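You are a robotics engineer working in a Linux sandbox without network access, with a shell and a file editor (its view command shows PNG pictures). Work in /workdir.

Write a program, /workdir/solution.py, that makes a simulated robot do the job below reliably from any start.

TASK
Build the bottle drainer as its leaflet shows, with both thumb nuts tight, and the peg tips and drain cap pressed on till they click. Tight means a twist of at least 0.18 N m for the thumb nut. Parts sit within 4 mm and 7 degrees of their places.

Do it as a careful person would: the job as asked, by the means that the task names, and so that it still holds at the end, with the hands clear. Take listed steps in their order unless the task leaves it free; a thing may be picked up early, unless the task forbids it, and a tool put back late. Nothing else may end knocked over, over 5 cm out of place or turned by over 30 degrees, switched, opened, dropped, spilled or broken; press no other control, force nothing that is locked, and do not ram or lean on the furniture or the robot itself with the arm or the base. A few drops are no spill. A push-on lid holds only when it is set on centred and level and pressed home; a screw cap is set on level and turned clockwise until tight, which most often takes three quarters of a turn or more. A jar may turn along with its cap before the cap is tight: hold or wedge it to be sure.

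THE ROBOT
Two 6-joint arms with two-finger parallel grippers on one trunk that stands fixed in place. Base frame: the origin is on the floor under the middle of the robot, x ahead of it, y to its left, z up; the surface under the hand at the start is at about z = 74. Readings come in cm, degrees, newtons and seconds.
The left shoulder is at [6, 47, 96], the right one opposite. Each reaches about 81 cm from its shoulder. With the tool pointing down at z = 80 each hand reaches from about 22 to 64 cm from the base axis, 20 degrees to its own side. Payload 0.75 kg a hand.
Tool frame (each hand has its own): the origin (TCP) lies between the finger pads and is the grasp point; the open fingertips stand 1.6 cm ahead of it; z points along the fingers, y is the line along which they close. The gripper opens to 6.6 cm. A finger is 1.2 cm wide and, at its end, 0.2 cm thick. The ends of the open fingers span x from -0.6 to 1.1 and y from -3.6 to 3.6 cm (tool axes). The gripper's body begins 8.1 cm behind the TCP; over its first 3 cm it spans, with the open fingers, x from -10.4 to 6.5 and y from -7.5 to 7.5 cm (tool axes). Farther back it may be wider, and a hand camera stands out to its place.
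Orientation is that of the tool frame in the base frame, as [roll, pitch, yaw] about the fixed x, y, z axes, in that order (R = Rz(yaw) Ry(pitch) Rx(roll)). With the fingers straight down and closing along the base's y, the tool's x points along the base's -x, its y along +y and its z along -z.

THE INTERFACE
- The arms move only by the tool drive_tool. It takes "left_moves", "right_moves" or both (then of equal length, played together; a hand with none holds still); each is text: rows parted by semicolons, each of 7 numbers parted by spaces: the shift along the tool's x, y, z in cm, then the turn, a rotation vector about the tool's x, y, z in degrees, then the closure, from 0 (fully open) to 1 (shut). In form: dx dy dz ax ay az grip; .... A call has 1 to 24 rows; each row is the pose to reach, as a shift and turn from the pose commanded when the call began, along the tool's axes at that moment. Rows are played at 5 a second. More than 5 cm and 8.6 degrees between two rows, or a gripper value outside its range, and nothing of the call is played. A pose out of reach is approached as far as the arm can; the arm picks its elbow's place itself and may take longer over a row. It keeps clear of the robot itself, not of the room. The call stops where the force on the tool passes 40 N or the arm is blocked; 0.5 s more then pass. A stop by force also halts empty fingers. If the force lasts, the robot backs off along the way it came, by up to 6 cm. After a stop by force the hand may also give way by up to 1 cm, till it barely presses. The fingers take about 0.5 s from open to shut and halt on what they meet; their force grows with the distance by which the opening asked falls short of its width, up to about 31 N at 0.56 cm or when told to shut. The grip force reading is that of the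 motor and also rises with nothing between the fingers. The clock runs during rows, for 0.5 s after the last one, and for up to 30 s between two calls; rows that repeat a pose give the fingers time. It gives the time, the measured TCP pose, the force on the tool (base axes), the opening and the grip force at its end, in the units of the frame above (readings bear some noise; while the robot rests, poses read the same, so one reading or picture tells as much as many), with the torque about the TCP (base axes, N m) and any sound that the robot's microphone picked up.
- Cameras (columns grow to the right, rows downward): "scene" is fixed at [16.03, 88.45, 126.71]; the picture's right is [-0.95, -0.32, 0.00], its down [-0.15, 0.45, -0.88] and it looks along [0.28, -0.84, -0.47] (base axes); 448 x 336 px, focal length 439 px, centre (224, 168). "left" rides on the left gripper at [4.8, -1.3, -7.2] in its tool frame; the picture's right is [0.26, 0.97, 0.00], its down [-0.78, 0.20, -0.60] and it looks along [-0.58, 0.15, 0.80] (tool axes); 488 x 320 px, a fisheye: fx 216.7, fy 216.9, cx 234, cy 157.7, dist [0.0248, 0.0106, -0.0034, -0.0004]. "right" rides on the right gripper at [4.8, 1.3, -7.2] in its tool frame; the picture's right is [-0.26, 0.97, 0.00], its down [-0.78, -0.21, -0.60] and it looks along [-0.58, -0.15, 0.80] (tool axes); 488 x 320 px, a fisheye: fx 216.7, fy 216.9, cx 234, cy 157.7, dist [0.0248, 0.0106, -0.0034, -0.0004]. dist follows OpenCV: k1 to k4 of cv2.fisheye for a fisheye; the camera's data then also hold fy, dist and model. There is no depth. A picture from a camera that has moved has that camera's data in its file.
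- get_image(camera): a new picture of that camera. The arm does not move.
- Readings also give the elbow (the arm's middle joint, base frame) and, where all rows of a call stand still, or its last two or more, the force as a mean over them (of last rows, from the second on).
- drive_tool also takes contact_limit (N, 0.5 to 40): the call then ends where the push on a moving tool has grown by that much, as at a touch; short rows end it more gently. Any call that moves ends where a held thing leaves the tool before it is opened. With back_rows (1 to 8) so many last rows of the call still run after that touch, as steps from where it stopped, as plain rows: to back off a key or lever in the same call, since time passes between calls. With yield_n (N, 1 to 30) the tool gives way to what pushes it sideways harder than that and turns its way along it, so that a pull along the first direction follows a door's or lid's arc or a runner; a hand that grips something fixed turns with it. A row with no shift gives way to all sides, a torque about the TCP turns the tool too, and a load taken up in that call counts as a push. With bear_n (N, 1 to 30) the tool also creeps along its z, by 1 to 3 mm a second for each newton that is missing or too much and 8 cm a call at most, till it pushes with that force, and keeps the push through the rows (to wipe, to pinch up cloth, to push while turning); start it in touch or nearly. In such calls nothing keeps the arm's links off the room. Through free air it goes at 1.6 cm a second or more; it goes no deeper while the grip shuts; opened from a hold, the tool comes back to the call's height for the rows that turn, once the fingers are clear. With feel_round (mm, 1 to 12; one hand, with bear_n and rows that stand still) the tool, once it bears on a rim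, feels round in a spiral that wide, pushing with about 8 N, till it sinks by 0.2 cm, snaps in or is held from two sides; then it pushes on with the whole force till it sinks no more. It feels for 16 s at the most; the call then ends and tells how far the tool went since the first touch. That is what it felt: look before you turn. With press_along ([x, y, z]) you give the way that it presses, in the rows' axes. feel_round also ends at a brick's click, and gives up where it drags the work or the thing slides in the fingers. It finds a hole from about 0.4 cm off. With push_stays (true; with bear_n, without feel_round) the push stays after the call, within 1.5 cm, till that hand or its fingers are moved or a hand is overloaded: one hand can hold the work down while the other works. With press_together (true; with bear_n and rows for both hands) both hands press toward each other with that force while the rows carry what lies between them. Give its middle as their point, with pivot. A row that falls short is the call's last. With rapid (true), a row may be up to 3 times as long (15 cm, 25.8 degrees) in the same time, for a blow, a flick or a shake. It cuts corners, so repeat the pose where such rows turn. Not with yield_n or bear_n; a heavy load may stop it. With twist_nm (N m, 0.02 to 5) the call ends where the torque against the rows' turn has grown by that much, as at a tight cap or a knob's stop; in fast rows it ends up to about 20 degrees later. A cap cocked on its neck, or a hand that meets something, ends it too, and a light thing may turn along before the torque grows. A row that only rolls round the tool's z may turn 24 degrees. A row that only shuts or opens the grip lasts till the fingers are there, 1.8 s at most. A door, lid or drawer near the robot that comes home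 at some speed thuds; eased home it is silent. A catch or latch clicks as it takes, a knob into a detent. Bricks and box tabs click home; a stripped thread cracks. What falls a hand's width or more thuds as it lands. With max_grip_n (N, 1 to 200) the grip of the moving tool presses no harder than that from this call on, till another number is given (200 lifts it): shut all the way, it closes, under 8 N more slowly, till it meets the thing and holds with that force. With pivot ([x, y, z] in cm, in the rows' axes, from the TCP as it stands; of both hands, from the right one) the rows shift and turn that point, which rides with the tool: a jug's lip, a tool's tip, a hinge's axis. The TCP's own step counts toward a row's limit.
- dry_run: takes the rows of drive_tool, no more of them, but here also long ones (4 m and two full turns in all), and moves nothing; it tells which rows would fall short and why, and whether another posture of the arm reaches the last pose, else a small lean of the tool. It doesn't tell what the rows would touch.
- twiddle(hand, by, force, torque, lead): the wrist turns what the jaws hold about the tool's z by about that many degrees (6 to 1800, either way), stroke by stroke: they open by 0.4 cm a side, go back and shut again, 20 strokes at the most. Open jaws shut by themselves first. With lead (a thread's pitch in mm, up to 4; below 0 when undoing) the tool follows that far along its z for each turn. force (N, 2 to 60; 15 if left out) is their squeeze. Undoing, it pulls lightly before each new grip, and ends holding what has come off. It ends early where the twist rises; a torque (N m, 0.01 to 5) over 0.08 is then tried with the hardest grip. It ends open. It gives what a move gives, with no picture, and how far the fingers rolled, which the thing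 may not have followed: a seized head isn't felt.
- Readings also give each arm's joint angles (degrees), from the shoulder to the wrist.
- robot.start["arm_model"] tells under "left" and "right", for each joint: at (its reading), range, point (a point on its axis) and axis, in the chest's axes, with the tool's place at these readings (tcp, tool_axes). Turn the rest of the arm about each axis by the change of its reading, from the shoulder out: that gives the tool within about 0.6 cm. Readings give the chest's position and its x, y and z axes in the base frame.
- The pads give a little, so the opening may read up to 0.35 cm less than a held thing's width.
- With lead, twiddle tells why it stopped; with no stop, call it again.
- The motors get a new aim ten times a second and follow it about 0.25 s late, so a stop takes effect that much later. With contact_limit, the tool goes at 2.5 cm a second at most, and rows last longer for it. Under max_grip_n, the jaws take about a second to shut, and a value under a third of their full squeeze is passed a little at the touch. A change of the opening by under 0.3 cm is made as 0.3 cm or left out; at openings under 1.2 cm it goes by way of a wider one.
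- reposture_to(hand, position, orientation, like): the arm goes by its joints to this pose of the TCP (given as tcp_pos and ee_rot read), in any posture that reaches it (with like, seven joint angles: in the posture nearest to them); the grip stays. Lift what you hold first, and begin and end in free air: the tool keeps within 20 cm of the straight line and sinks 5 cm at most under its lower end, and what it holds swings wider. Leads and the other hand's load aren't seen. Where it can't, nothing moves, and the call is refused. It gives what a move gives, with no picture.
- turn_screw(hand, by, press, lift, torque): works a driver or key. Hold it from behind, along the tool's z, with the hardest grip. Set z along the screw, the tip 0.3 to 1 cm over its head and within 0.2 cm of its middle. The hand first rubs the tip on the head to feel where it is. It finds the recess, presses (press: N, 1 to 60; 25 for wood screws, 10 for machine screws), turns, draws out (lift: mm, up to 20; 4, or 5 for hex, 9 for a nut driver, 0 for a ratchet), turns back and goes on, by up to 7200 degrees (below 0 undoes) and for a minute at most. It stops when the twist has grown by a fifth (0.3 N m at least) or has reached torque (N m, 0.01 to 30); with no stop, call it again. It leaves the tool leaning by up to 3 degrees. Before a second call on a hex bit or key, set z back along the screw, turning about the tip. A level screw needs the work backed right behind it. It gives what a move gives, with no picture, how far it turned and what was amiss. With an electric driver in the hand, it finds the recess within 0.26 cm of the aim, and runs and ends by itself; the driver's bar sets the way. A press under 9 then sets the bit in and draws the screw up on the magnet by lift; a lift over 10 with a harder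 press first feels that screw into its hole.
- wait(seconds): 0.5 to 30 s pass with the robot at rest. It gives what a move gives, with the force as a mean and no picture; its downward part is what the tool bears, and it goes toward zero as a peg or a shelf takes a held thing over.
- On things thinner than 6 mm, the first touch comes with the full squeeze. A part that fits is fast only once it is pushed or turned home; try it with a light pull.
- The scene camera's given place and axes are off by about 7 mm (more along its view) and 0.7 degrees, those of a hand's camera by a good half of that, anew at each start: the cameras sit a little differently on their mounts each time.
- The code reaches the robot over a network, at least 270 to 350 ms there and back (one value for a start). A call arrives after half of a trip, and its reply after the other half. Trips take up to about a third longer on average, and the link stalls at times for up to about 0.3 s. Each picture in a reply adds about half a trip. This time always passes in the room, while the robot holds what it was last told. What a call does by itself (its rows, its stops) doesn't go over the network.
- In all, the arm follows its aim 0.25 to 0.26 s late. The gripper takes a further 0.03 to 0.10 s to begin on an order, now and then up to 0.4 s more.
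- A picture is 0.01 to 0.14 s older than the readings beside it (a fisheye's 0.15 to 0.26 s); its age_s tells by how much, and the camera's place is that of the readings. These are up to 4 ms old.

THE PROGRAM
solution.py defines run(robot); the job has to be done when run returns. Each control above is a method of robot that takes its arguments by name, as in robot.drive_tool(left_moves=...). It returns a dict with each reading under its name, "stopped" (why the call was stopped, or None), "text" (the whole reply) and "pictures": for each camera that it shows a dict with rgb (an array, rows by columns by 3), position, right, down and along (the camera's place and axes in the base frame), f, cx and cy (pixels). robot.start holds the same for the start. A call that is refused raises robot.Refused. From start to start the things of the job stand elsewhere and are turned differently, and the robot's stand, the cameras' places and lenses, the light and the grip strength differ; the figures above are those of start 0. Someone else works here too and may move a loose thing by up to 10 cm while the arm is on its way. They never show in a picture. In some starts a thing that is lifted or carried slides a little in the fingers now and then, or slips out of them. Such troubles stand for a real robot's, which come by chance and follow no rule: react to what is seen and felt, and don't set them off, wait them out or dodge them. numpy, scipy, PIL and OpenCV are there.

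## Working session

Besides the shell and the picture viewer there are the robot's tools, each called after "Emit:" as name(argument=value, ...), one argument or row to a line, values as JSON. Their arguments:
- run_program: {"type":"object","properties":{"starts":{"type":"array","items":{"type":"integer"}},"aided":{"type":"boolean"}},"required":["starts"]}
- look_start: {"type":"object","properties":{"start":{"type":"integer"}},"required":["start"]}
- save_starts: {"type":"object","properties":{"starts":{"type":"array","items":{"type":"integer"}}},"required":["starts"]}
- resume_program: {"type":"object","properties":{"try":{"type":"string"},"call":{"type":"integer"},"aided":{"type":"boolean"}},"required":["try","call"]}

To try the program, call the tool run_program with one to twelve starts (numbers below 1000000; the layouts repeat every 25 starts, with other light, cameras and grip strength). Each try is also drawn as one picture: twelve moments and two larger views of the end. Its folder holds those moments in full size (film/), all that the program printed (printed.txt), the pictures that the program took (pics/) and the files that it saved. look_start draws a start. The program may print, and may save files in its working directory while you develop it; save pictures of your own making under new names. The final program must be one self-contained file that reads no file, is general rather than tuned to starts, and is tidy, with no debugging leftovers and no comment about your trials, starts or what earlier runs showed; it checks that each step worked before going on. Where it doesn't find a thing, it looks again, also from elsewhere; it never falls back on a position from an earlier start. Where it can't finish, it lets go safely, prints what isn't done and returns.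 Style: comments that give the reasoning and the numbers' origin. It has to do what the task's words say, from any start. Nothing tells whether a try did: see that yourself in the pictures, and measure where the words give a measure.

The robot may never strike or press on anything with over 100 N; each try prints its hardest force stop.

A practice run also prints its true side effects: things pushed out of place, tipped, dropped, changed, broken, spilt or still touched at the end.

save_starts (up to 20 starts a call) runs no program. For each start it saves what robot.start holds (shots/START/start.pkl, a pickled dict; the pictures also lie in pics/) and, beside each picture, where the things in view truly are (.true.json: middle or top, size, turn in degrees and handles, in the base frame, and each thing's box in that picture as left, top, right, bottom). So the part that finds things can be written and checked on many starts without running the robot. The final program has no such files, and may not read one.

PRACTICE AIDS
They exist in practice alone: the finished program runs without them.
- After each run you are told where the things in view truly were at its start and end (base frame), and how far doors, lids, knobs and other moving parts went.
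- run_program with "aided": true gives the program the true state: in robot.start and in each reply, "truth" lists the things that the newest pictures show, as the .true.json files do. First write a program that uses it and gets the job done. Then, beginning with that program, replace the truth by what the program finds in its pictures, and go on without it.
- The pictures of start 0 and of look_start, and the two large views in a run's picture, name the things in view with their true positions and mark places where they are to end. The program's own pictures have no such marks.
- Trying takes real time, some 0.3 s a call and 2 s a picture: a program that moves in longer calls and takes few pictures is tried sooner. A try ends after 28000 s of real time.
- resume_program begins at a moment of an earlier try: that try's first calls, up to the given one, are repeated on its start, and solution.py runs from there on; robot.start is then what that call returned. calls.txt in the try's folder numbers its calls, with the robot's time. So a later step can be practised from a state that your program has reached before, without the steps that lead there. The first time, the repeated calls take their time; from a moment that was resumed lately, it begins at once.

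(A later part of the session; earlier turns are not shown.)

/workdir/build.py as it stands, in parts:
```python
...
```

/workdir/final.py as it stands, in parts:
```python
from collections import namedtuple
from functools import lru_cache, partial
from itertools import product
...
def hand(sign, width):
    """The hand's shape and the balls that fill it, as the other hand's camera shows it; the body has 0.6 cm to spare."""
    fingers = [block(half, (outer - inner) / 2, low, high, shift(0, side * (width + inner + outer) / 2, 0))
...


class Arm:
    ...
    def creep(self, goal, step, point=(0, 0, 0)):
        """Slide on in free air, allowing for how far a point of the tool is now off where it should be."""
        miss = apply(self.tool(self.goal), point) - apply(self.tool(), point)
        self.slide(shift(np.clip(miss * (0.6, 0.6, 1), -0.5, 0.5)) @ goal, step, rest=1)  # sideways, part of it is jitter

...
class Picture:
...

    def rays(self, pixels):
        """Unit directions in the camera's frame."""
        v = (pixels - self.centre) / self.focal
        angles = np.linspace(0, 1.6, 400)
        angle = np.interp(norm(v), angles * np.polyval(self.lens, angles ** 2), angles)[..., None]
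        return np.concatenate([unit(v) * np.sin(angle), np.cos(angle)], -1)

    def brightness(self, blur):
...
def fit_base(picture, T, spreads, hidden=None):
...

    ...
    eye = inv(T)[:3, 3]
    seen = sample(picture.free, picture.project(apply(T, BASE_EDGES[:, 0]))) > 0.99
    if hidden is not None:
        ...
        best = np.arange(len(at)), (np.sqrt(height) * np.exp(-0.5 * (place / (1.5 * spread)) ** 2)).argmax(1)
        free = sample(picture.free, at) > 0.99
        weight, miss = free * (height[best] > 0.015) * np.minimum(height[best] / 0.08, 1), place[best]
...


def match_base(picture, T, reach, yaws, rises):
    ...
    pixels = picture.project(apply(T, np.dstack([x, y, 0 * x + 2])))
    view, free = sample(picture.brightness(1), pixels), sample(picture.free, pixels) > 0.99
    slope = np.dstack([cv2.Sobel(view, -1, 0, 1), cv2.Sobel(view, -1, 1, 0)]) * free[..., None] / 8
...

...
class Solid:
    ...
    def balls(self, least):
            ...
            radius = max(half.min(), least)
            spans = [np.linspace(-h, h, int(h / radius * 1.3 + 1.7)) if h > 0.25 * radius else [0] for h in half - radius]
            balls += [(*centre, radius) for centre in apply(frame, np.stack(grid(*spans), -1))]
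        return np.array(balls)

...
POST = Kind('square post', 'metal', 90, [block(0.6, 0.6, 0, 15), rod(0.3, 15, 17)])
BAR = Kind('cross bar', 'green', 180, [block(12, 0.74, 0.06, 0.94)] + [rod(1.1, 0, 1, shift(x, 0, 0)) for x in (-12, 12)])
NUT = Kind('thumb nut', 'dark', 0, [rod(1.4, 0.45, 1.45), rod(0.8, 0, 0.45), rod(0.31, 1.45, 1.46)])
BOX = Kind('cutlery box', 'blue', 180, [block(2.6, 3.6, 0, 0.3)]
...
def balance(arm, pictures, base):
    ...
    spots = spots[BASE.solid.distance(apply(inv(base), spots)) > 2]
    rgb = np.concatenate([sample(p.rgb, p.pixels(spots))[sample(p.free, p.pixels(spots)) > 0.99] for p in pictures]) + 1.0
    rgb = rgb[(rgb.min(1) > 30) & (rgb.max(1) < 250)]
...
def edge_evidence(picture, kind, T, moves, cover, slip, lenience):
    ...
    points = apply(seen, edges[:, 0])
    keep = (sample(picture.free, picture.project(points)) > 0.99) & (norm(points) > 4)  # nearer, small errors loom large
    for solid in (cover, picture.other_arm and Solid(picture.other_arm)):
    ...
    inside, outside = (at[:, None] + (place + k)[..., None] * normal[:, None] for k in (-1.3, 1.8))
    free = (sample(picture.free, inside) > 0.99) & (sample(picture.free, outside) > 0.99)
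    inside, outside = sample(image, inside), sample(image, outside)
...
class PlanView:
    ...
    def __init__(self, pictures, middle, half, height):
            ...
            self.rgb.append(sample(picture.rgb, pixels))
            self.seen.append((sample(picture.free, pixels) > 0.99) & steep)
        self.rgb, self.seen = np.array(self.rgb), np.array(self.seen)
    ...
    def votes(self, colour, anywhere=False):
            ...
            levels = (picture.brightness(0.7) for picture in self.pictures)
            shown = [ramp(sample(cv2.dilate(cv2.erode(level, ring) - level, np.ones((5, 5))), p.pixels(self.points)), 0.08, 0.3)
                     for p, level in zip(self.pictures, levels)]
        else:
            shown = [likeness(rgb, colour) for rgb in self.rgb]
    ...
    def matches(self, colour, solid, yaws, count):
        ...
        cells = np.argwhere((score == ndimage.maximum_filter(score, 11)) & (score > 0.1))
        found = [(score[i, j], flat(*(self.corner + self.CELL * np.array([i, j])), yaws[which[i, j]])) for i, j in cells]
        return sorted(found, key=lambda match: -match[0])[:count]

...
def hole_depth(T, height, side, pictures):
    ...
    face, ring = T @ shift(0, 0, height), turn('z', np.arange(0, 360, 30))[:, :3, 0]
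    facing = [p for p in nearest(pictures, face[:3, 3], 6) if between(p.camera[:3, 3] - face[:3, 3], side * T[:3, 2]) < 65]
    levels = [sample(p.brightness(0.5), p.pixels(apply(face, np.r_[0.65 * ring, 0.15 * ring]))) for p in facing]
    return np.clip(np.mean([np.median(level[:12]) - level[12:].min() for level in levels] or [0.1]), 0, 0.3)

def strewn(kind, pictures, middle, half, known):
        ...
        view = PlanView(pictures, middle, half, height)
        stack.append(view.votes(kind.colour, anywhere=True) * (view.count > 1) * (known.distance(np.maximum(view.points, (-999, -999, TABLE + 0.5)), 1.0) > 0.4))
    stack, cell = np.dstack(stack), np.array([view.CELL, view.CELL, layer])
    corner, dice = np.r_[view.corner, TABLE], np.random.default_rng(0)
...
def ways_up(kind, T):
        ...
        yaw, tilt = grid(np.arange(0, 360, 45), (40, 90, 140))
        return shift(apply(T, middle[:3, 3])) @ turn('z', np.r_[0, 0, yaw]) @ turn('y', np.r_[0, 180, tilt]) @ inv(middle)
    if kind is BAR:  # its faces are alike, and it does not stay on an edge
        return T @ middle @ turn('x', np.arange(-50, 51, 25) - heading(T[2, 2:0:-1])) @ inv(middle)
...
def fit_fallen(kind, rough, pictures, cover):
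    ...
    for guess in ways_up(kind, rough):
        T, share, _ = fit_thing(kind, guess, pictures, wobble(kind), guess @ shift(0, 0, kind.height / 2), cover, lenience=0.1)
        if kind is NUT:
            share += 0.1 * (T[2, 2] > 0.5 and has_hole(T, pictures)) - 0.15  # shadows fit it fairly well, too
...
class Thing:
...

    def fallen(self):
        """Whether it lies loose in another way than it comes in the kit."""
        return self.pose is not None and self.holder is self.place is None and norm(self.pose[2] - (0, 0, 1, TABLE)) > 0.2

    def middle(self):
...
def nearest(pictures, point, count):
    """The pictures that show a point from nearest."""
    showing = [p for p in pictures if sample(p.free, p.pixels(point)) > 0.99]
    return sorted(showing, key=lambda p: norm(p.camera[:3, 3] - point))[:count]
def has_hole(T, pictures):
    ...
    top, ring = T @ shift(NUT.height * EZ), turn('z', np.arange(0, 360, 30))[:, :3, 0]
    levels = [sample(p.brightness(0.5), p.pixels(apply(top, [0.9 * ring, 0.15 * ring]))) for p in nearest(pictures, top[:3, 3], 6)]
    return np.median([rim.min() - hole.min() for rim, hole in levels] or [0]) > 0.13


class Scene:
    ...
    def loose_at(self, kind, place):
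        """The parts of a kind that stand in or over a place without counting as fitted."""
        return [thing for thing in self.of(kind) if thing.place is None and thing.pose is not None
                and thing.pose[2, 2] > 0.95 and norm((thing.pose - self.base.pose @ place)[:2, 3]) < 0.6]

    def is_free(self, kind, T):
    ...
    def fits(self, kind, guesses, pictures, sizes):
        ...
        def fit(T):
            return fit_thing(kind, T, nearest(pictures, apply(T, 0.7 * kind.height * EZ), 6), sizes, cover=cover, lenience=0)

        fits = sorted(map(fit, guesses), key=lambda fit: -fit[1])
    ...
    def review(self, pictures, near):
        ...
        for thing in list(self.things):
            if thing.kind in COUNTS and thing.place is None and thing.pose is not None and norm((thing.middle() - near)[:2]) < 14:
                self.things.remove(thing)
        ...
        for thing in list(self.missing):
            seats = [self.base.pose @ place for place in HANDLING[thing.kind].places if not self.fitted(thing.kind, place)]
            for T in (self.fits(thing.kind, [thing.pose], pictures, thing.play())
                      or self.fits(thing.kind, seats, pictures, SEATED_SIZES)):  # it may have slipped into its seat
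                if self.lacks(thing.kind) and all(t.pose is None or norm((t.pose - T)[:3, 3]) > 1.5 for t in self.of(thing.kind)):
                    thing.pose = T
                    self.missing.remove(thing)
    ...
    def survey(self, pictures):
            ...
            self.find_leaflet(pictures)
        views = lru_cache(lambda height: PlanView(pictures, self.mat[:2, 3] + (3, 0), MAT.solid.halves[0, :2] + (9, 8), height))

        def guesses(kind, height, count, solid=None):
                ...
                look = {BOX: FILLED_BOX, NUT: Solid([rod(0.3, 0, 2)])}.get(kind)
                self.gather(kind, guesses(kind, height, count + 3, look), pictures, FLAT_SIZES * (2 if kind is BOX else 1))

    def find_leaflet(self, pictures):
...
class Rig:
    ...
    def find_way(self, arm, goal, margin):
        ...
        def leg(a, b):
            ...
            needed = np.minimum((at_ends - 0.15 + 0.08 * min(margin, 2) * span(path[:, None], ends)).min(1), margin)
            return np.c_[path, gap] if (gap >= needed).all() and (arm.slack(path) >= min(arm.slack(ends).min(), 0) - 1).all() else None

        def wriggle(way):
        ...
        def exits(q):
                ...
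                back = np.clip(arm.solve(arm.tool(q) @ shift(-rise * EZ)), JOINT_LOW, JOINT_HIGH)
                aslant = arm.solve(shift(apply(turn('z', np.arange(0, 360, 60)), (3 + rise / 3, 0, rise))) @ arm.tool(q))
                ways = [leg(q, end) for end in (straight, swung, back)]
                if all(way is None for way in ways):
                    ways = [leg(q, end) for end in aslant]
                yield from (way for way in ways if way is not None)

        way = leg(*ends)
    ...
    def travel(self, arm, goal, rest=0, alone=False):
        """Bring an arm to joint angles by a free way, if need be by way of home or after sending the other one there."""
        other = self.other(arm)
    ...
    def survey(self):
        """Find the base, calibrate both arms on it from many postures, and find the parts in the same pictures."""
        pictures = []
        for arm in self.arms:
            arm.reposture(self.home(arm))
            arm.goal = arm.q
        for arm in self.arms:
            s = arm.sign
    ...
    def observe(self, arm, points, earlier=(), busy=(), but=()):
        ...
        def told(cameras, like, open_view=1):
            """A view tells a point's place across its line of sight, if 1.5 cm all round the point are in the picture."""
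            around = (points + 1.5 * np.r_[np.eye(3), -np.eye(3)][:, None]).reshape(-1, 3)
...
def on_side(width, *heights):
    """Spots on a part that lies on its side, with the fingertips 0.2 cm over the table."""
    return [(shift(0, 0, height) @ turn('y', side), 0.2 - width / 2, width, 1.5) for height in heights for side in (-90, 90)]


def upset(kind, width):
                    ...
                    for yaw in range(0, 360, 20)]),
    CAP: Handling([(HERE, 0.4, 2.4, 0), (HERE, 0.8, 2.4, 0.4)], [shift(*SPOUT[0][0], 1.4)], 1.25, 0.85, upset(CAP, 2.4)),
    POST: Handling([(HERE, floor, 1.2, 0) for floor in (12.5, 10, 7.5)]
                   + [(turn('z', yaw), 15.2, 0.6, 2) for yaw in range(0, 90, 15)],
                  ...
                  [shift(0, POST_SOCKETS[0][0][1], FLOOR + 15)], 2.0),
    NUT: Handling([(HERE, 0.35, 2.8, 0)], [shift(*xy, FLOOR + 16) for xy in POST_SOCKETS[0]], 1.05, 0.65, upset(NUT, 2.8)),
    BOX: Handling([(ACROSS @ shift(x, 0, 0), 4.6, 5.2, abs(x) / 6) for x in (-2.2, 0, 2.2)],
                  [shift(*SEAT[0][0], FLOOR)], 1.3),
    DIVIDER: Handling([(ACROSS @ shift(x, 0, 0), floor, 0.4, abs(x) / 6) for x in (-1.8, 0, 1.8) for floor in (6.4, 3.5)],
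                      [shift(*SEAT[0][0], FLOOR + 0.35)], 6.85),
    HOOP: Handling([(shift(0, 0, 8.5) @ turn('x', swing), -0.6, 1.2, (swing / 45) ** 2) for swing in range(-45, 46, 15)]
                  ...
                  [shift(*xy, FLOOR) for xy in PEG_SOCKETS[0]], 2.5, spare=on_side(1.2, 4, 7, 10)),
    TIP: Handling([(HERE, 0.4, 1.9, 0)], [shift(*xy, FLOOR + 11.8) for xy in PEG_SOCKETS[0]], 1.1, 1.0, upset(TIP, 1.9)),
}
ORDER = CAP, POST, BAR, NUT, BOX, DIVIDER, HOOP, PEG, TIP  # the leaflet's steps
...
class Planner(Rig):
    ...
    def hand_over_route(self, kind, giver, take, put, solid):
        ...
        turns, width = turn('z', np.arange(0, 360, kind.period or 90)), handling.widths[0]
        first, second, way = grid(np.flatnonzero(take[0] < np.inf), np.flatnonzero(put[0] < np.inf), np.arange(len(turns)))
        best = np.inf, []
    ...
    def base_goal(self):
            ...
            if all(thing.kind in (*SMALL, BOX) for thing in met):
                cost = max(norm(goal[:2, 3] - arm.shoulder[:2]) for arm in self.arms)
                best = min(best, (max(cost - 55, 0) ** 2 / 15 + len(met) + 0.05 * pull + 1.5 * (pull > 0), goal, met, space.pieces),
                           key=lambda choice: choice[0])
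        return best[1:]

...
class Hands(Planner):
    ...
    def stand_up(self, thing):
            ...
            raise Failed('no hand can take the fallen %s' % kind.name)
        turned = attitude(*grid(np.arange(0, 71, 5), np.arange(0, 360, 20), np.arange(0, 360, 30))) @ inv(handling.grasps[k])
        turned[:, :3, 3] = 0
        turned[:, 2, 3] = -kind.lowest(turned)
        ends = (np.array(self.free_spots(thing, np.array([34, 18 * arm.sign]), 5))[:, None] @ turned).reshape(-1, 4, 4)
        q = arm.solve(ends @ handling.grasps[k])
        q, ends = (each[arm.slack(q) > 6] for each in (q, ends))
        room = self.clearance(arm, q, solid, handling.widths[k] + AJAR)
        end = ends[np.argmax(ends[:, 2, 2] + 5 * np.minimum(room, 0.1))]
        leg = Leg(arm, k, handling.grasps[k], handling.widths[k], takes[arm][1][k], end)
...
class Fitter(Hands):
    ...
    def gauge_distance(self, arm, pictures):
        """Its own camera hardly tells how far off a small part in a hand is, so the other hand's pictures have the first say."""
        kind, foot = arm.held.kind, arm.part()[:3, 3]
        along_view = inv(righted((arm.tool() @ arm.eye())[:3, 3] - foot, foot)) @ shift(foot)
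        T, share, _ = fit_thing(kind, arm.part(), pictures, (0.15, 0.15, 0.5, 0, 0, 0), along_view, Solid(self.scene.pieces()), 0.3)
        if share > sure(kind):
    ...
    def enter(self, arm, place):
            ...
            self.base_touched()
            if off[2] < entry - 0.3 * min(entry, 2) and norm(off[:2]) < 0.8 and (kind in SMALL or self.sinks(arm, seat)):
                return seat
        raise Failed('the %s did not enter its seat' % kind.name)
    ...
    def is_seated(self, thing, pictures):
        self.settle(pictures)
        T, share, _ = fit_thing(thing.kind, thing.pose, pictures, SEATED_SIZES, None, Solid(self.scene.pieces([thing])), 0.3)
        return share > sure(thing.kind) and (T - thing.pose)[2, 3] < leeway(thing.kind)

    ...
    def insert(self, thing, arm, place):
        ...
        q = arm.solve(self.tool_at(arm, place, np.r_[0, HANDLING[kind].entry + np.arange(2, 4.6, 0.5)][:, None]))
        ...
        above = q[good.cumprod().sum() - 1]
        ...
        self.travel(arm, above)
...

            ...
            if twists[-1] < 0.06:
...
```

```bash
cd /workdir && rm -rf o7 && cp -r src o7 && cat > /tmp/p.py <<'EOF'
from ed import *
sub('a', 'from collections import namedtuple\n', '''"""Builds the bottle drainer in the leaflet's order: drain cap, posts, cross bar, thumb nuts, cutlery box, divider,
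saucer hoops, bottle pegs and peg tips.

The arms are soft and their readings are some degrees off, so the hands' cameras guide all fine work:
- Each picture that shows the base also calibrates the arm that took it, since the base's shape is known.
- A survey finds the parts by their colours in plan views, and then fits their edges.
- A planner picks for each part an arm and a grasp, with a hand-over where one arm cannot reach both ends.
- Before a part goes in, both cameras measure how it stands to its seat.
- A step is checked by the grip's width, the depth reached, a click, the twist or a picture. If it fails, the hands
  withdraw, look at the scene again and try anew.
"""
from collections import namedtuple
''')
sub('b', '''"""The hand's shape and the balls that fill it, as the other hand's camera shows it; the body has 0.6 cm to spare."""''',
 '''"""The hand's shape, as the other hand's camera shows it plus 0.6 cm round the body, and balls that fill it."""''')
sub('b', '''        """Slide on in free air, allowing for how far a point of the tool is now off where it should be."""
''', '''        """Slide on in free air, allowing for how far a point of the tool is now off; sideways, that is part jitter."""
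''')
sub('b', "rest=1)  # sideways, part of it is jitter", "rest=1)")
sub('d', '''            spans = [np.linspace(-h, h, int(h / radius * 1.3 + 1.7)) if h > 0.25 * radius else [0] for h in half - radius]
''', '''            spans = [np.linspace(-h, h, int(h / radius * 1.3 + 1.7)) if h > 0.25 * radius else [0]
                     for h in half - radius]
''')
sub('e', '''BAR = Kind('cross bar', 'green', 180, [block(12, 0.74, 0.06, 0.94)] + [rod''', '''BAR = Kind('cross bar', 'green', 180, [block(12, 0.74, 0.06, 0.94)]
           + [rod''')
sub('c', '''    def rays(self, pixels):
        """Unit directions in the camera's frame."""
        v = (pixels - self.centre) / self.focal
        angles = np.linspace(0, 1.6, 400)
        angle = np.interp(norm(v), angles * np.polyval(self.lens, angles ** 2), angles)[..., None]
        return np.concatenate([unit(v) * np.sin(angle), np.cos(angle)], -1)
''', '''    def is_free(self, pixels):
        return sample(self.free, pixels) > 0.99
''')
sub('c', "seen = sample(picture.free, picture.project(apply(T, BASE_EDGES[:, 0]))) > 0.99", "seen = picture.is_free(picture.project(apply(T, BASE_EDGES[:, 0])))")
sub('c', "free = sample(picture.free, at) > 0.99", "free = picture.is_free(at)")
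sub('c', "sample(picture.free, pixels) > 0.99", "picture.is_free(pixels)")
sub('f', "[sample(p.free, p.pixels(spots)) > 0.99]", "[p.is_free(p.pixels(spots))]")
sub('f', "(sample(picture.free, picture.project(points)) > 0.99) &", "picture.is_free(picture.project(points)) &")
sub('f', "(sample(picture.free, inside) > 0.99) & (sample(picture.free, outside) > 0.99)", "picture.is_free(inside) & picture.is_free(outside)")
sub('f', "(sample(picture.free, pixels) > 0.99) & steep", "picture.is_free(pixels) & steep")
sub('g', "sample(p.free, p.pixels(point)) > 0.99", "p.is_free(p.pixels(point))")
sub('f', '''            shown = [ramp(sample(cv2.dilate(cv2.erode(level, ring) - level, np.ones((5, 5))), p.pixels(self.points)), 0.08, 0.3)
                     for p, level in zip(self.pictures, levels)]
''', '''            dots = (cv2.dilate(cv2.erode(level, ring) - level, np.ones((5, 5))) for level in levels)
            shown = [ramp(sample(dot, p.pixels(self.points)), 0.08, 0.3) for p, dot in zip(self.pictures, dots)]
''')
sub('f', '''        found = [(score[i, j], flat(*(self.corner + self.CELL * np.array([i, j])), yaws[which[i, j]])) for i, j in cells]
''', '''        found = [(score[i, j], flat(*self.points[i, j, :2], yaws[which[i, j]])) for i, j in cells]
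''')
G='src/g2_fallen.py'
sub(G, '''    facing = [p for p in nearest(pictures, face[:3, 3], 6) if between(p.camera[:3, 3] - face[:3, 3], side * T[:3, 2]) < 65]
''', '''    facing = [p for p in nearest(pictures, face[:3, 3], 6)
              if between(p.camera[:3, 3] - face[:3, 3], side * T[:3, 2]) < 65]
''')
sub(G, '''        stack.append(view.votes(kind.colour, anywhere=True) * (view.count > 1) * (known.distance(np.maximum(view.points, (-999, -999, TABLE + 0.5)), 1.0) > 0.4))
''', '''        vacant = known.distance(view.points + max(0.5 - height, 0) * EZ, 1.0) > 0.4
        stack.append(view.votes(kind.colour, anywhere=True) * (view.count > 1) * vacant)
''')
sub(G, '''        return shift(apply(T, middle[:3, 3])) @ turn('z', np.r_[0, 0, yaw]) @ turn('y', np.r_[0, 180, tilt]) @ inv(middle)
''', '''        turns = turn('z', np.r_[0, 0, yaw]) @ turn('y', np.r_[0, 180, tilt])
        return shift(apply(T, middle[:3, 3])) @ turns @ inv(middle)
''')
sub(G, '''        T, share, _ = fit_thing(kind, guess, pictures, wobble(kind), guess @ shift(0, 0, kind.height / 2), cover, lenience=0.1)
''', '''        middle = guess @ shift(0, 0, kind.height / 2)
        T, share, _ = fit_thing(kind, guess, pictures, wobble(kind), middle, cover, lenience=0.1)
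''')
sub('g', '''        return self.pose is not None and self.holder is self.place is None and norm(self.pose[2] - (0, 0, 1, TABLE)) > 0.2
''', '''        return self.loose() and self.holder is None and norm(self.pose[2] - (0, 0, 1, TABLE)) > 0.2
''')
sub('g', '''    def fallen(self):
''', '''    def loose(self):
        """Whether it is neither fitted nor in a hand."""
        return self.place is None and self.pose is not None

    def fallen(self):
''')
sub('g', '''    levels = [sample(p.brightness(0.5), p.pixels(apply(top, [0.9 * ring, 0.15 * ring]))) for p in nearest(pictures, top[:3, 3], 6)]
''', '''    levels = [sample(p.brightness(0.5), p.pixels(apply(top, [0.9 * ring, 0.15 * ring])))
              for p in nearest(pictures, top[:3, 3], 6)]
''')
sub('g', '''            return fit_thing(kind, T, nearest(pictures, apply(T, 0.7 * kind.height * EZ), 6), sizes, cover=cover, lenience=0)
''', '''            close = nearest(pictures, apply(T, 0.7 * kind.height * EZ), 6)
            return fit_thing(kind, T, close, sizes, cover=cover, lenience=0)
''')
sub('g', '''        return [thing for thing in self.of(kind) if thing.place is None and thing.pose is not None
                and thing.pose[2, 2] > 0.95 and norm((thing.pose - self.base.pose @ place)[:2, 3]) < 0.6]
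''', '''        return [thing for thing in self.of(kind) if thing.loose() and thing.pose[2, 2] > 0.95
                and norm((thing.pose - self.base.pose @ place)[:2, 3]) < 0.6]
''')
sub('g', "if thing.kind in COUNTS and thing.place is None and thing.pose is not None and norm", "if thing.kind in COUNTS and thing.loose() and norm")
sub('g', '''            seats = [self.base.pose @ place for place in HANDLING[thing.kind].places if not self.fitted(thing.kind, place)]
            for T in (self.fits(thing.kind, [thing.pose], pictures, thing.play())
                      or self.fits(thing.kind, seats, pictures, SEATED_SIZES)):  # it may have slipped into its seat
                if self.lacks(thing.kind) and all(t.pose is None or norm((t.pose - T)[:3, 3]) > 1.5 for t in self.of(thing.kind)):
''', '''            kind = thing.kind
            seats = [self.base.pose @ place for place in HANDLING[kind].places if not self.fitted(kind, place)]
            for T in (self.fits(kind, [thing.pose], pictures, thing.play())
                      or self.fits(kind, seats, pictures, SEATED_SIZES)):  # it may have slipped into its seat
                if self.lacks(kind) and all(t.pose is None or norm((t.pose - T)[:3, 3]) > 1.5 for t in self.of(kind)):
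''')
sub('g', '''        views = lru_cache(lambda height: PlanView(pictures, self.mat[:2, 3] + (3, 0), MAT.solid.halves[0, :2] + (9, 8), height))
''', '''        views = lru_cache(partial(PlanView, pictures, self.mat[:2, 3] + (3, 0), MAT.solid.halves[0, :2] + (9, 8)))
''')
sub('g', '''                self.gather(kind, guesses(kind, height, count + 3, look), pictures, FLAT_SIZES * (2 if kind is BOX else 1))
''', '''                sizes = FLAT_SIZES * (2 if kind is BOX else 1)
                self.gather(kind, guesses(kind, height, count + 3, look), pictures, sizes)
''')
sub('h', '''            return np.c_[path, gap] if (gap >= needed).all() and (arm.slack(path) >= min(arm.slack(ends).min(), 0) - 1).all() else None
''', '''            in_reach = arm.slack(path) >= min(arm.slack(ends).min(), 0) - 1
            return np.c_[path, gap] if ((gap >= needed) & in_reach).all() else None
''')
sub('h', '''                aslant = arm.solve(shift(apply(turn('z', np.arange(0, 360, 60)), (3 + rise / 3, 0, rise))) @ arm.tool(q))
                ways = [leg(q, end) for end in (straight, swung, back)]
                if all(way is None for way in ways):
                    ways = [leg(q, end) for end in aslant]
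''', '''                ways = [leg(q, end) for end in (straight, swung, back)]
                if all(way is None for way in ways):
                    aslant = apply(turn('z', np.arange(0, 360, 60)), (3 + rise / 3, 0, rise))
                    ways = [leg(q, end) for end in arm.solve(shift(aslant) @ arm.tool(q))]
''')
sub('h', '''"""Bring an arm to joint angles by a free way, if need be by way of home or after sending the other one there."""''',
 '''"""Bring an arm to joint angles by a free way, if need be through home or after sending the other one there."""''')
sub('h', '''"""A view tells a point's place across its line of sight, if 1.5 cm all round the point are in the picture."""''',
 '''"""A view tells a point's place across its line of sight, if it shows 1.5 cm all round the point."""''')
sub('i', '''    return [(shift(0, 0, height) @ turn('y', side), 0.2 - width / 2, width, 1.5) for height in heights for side in (-90, 90)]
''', '''    return [(shift(0, 0, height) @ turn('y', side), 0.2 - width / 2, width, 1.5)
            for height in heights for side in (-90, 90)]
''')
sub('i', "(HERE, 0.8, 2.4, 0.4)], [shift", "(HERE, 0.8, 2.4, 0.4)],\n                  [shift")
sub('i', "[(HERE, 0.35, 2.8, 0)], [shift", "[(HERE, 0.35, 2.8, 0)],\n                  [shift")
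sub('i', "[(HERE, 0.4, 1.9, 0)], [shift", "[(HERE, 0.4, 1.9, 0)],\n                  [shift")
sub('i', "floor, 0.4, abs(x) / 6) for x in", "floor, 0.4, abs(x) / 6)\n                       for x in")
sub('i', "first, second, way = grid(np.flatnonzero(take[0] < np.inf), np.flatnonzero(put[0] < np.inf), np.arange(len(turns)))",
 "first, second, way = grid(np.flatnonzero(take[0] < np.inf), np.flatnonzero(put[0] < np.inf), range(len(turns)))")
sub('i', '''                cost = max(norm(goal[:2, 3] - arm.shoulder[:2]) for arm in self.arms)
                best = min(best, (max(cost - 55, 0) ** 2 / 15 + len(met) + 0.05 * pull + 1.5 * (pull > 0), goal, met, space.pieces),
                           key=lambda choice: choice[0])
''', '''                reach = max(norm(goal[:2, 3] - arm.shoulder[:2]) for arm in self.arms)  # beyond 55 cm, hands must lean
                cost = max(reach - 55, 0) ** 2 / 15 + len(met) + 0.05 * pull + 1.5 * (pull > 0)
                best = min(best, (cost, goal, met, space.pieces), key=lambda choice: choice[0])
''')
sub('j', '''        turned = attitude(*grid(np.arange(0, 71, 5), np.arange(0, 360, 20), np.arange(0, 360, 30))) @ inv(handling.grasps[k])
''', '''        tools = attitude(*grid(np.arange(0, 71, 5), np.arange(0, 360, 20), np.arange(0, 360, 30)))
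        turned = tools @ inv(handling.grasps[k])
''')
sub('j', '''        room = self.clearance(arm, q, solid, handling.widths[k] + AJAR)
''', '''        if not len(q):
            raise Failed('there is no place to stand the fallen %s up' % kind.name)
        room = self.clearance(arm, q, solid, handling.widths[k] + AJAR)
''')
sub('j', "ends = (np.array(self.free_spots(thing, np.array([34, 18 * arm.sign]), 5))[:, None] @ turned).reshape(-1, 4, 4)",
 "spots = self.free_spots(thing, np.array([34, 18 * arm.sign]), 5)\n        ends = (np.reshape(spots, (-1, 1, 4, 4)) @ turned).reshape(-1, 4, 4)")
sub('k', '''"""Its own camera hardly tells how far off a small part in a hand is, so the other hand's pictures have the first say."""''',
 '''"""A hand's own camera hardly tells how far off a small part is, so the other hand's has the first say."""''')
sub('k', '''        kind, foot = arm.held.kind, arm.part()[:3, 3]
''', '''        kind, foot, cover = arm.held.kind, arm.part()[:3, 3], Solid(self.scene.pieces())
''')
sub('k', "along_view, Solid(self.scene.pieces()), 0.3)", "along_view, cover, 0.3)")
sub('k', '''            if off[2] < entry - 0.3 * min(entry, 2) and norm(off[:2]) < 0.8 and (kind in SMALL or self.sinks(arm, seat)):
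''', '''            entered = off[2] < entry - 0.3 * min(entry, 2) and norm(off[:2]) < 0.8
            if entered and (kind in SMALL or self.sinks(arm, seat)):
''')
sub('k', '''        T, share, _ = fit_thing(thing.kind, thing.pose, pictures, SEATED_SIZES, None, Solid(self.scene.pieces([thing])), 0.3)
''', '''        cover = Solid(self.scene.pieces([thing]))
        T, share, _ = fit_thing(thing.kind, thing.pose, pictures, SEATED_SIZES, None, cover, 0.3)
''')
sub('k', '''        good = (arm.slack(q) > 1) & (self.clearance(arm, q, self.obstacles(), arm.width) > 0.3) | (np.arange(len(q)) < 2)
''', '''        good = (arm.slack(q) > 1) & (self.clearance(arm, q, self.obstacles(), arm.width) > 0.3)
        good[:2] = True
''')
sub('k', '''"""Make a stroke, or as much of it as leads to two readings in a row of the needed twist; gives the notches made.''',
 '''"""Make a stroke, but only until two readings in a row show the needed twist; gives the notches made.''')
sub('k', '''            twists.append(reading - np.median([value for at, value in idle if abs(at - k) < 6]) if arm.closure == 1 else 0)
''', '''            friction = np.median([value for at, value in idle if abs(at - k) < 6]) if arm.closure == 1 else reading
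            twists.append(reading - friction)
''')
sub('l', '''        pictures = []
        for arm in [arm for arm in self.arms if not arm.held]:
            middle, views = (near, ((-7, 0, 0), (3, 7, 70), (3, -7, -70))) if near is not None else (self.scene.mat[:3, 3], (
                (-12, 8, 90), (-12, 32, 60), (12, 30, 60), (12, 8, 10), (-14, 12, 0), (-6, 32, -20), (6, 18, -90)))
''', '''        pictures, middle, views = [], near, ((-7, 0, 0), (3, 7, 70), (3, -7, -70))
        if near is None:
            middle = self.scene.mat[:3, 3]
            views = (-12, 8, 90), (-12, 32, 60), (12, 30, 60), (12, 8, 10), (-14, 12, 0), (-6, 32, -20), (6, 18, -90)
        for arm in [arm for arm in self.arms if not arm.held]:
''')
sub('l', '''"""Look round a point, then over the whole mat, then for parts that lie any way up, till all are accounted for."""''',
 '''"""Look round a point, then over the whole mat, then for parts that lie any way up, till none is missing."""''')
sub('l', '''"""Try a step till it works, and tell whether it did. A part that has failed twice is set down and taken anew."""''',
 '''"""Try a step till it works, and tell whether it did. A part that failed twice is set down and taken anew."""''')
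sub('l', '''"""The part for a place and its route: the one in a hand or already in this seat, or else the easiest to bring."""''',
 '''"""The part for a place and its route: the one in a hand or already in this seat, or else the handiest."""''')
EOF
PYTHONPATH=. python /tmp/p.py && python build.py && awk 'length>120' final.py; grep -n "\.rays" src/*.py
cat > lint.py <<'EOF'
import ast,re,collections
s=open('/workdir/final.py').read(); t=ast.parse(s)
used=collections.Counter(n.id for n in ast.walk(t) if isinstance(n,ast.Name) and isinstance(n.ctx,ast.Load))
used+=collections.Counter(n.attr for n in ast.walk(t) if isinstance(n,ast.Attribute) and isinstance(n.ctx,ast.Load))
for n in ast.walk(t):
    if isinstance(n,(ast.FunctionDef,ast.ClassDef)) and not used[n.name] and not n.name.startswith('__'): print('unused def',n.name)
    if isinstance(n,ast.Attribute) and isinstance(n.ctx,ast.Store) and not used[n.attr]: print('unused attr',n.attr)
    if isinstance(n,ast.alias) and not used[n.asname or n.name]: print('unused import',n.name)
    if isinstance(n,ast.FunctionDef):
        L={m.id for m in ast.walk(n) if isinstance(m,ast.Name) and isinstance(m.ctx,ast.Load)}
        S={m.id for m in ast.walk(n) if isinstance(m,ast.Name) and isinstance(m.ctx,ast.Store)}|{a.arg for a in n.args.args}
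        if S-L-{'_','self'}: print('unused local',n.name,S-L-{'_','self'})
for n in t.body:
    if isinstance(n,ast.Assign):
        for m in ast.walk(n.targets[0]):
            if isinstance(m,ast.Name) and not used[m.id]: print('unused global',m.id)
import builtins
D={n.id for n in ast.walk(t) if isinstance(n,ast.Name) and isinstance(n.ctx,ast.Store)}|{n.name for n in ast.walk(t) if isinstance(n,(ast.FunctionDef,ast.ClassDef,ast.ExceptHandler))}|{n.arg for n in ast.walk(t) if isinstance(n,ast.arg)}|{n.asname or n.name for n in ast.walk(t) if isinstance(n,ast.alias)}
print('undefined',{n.id for n in ast.walk(t) if isinstance(n,ast.Name)}-D-set(dir(builtins)))
EOF
python lint.py; sed -i 's/assert not any(t.fallen() for t in sc.things)/assert not any(t.fallen() for t in sc.things if t.kind in COUNTS)/' t3.py; python t3.py "[75,95]"
```

```text
unused def run
unused global EY
undefined set()
75: [50  7] 94 |cap L5_ |tip L5_ |nut L5_ |BL10_[42  5] |cap L5 |pos R45 R15 |bar L0 |nut L5 rl300/0 R5 rr300/0 |box L15 |div L5 |hoo L30 L30 L16 L16 |peg R45 R35 R35 R25 |tip L10 L5 L5 R35 29s
95: [62 11] -93 |tip L5_ |BL15_[53 10] |cap R10 |pos R70 >L25 R55 |bar L50 |nut R5_ L20 rl140/35 R40 rr72/45 |box L40 |div L45 |hoo L5 L5 L10 L16 |peg L45 R35 R35 R25 |tip L25 L15 L15 L15 37s
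mem 243
```

```bash
cd /workdir && sed -i 's/^EX, EY, EZ = np.eye(3)/EX, EZ = np.eye(3)[::2]/' src/a_geom.py && echo "EY = np.eye(3)[1]" >> dev/dbg.py && python build.py final && python lint.py && python -c "import solution" && head -30 solution.py
```

```text
unused def run
undefined set()
"""Builds the bottle drainer in the leaflet's order: drain cap, posts, cross bar, thumb nuts, cutlery box, divider,
saucer hoops, bottle pegs and peg tips.

The arms are soft and their readings are some degrees off, so the hands' cameras guide all fine work:
- Each picture that shows the base also calibrates the arm that took it, since the base's shape is known.
- A survey finds the parts by their colours in plan views, and then fits their edges.
- A planner picks for each part an arm and a grasp, with a hand-over where one arm cannot reach both ends.
- Before a part goes in, both cameras measure how it stands to its seat.
- A step is checked by the grip's width, the depth reached, a click, the twist or a picture. If it fails, the hands
  withdraw, look at the scene again and try anew.
"""
from collections import namedtuple
from functools import lru_cache, partial
from itertools import product

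import cv2
import numpy as np
from scipy import ndimage
from scipy.spatial.transform import Rotation

TABLE = 74.0  # from the robot's description; the calibration makes this plane the table
EX, EZ = np.eye(3)[::2]
inv = np.linalg.inv


class Failed(Exception):
    """A step did not work; the caller may try it another way."""


# ---------------------------------------------------------------- geometry
```

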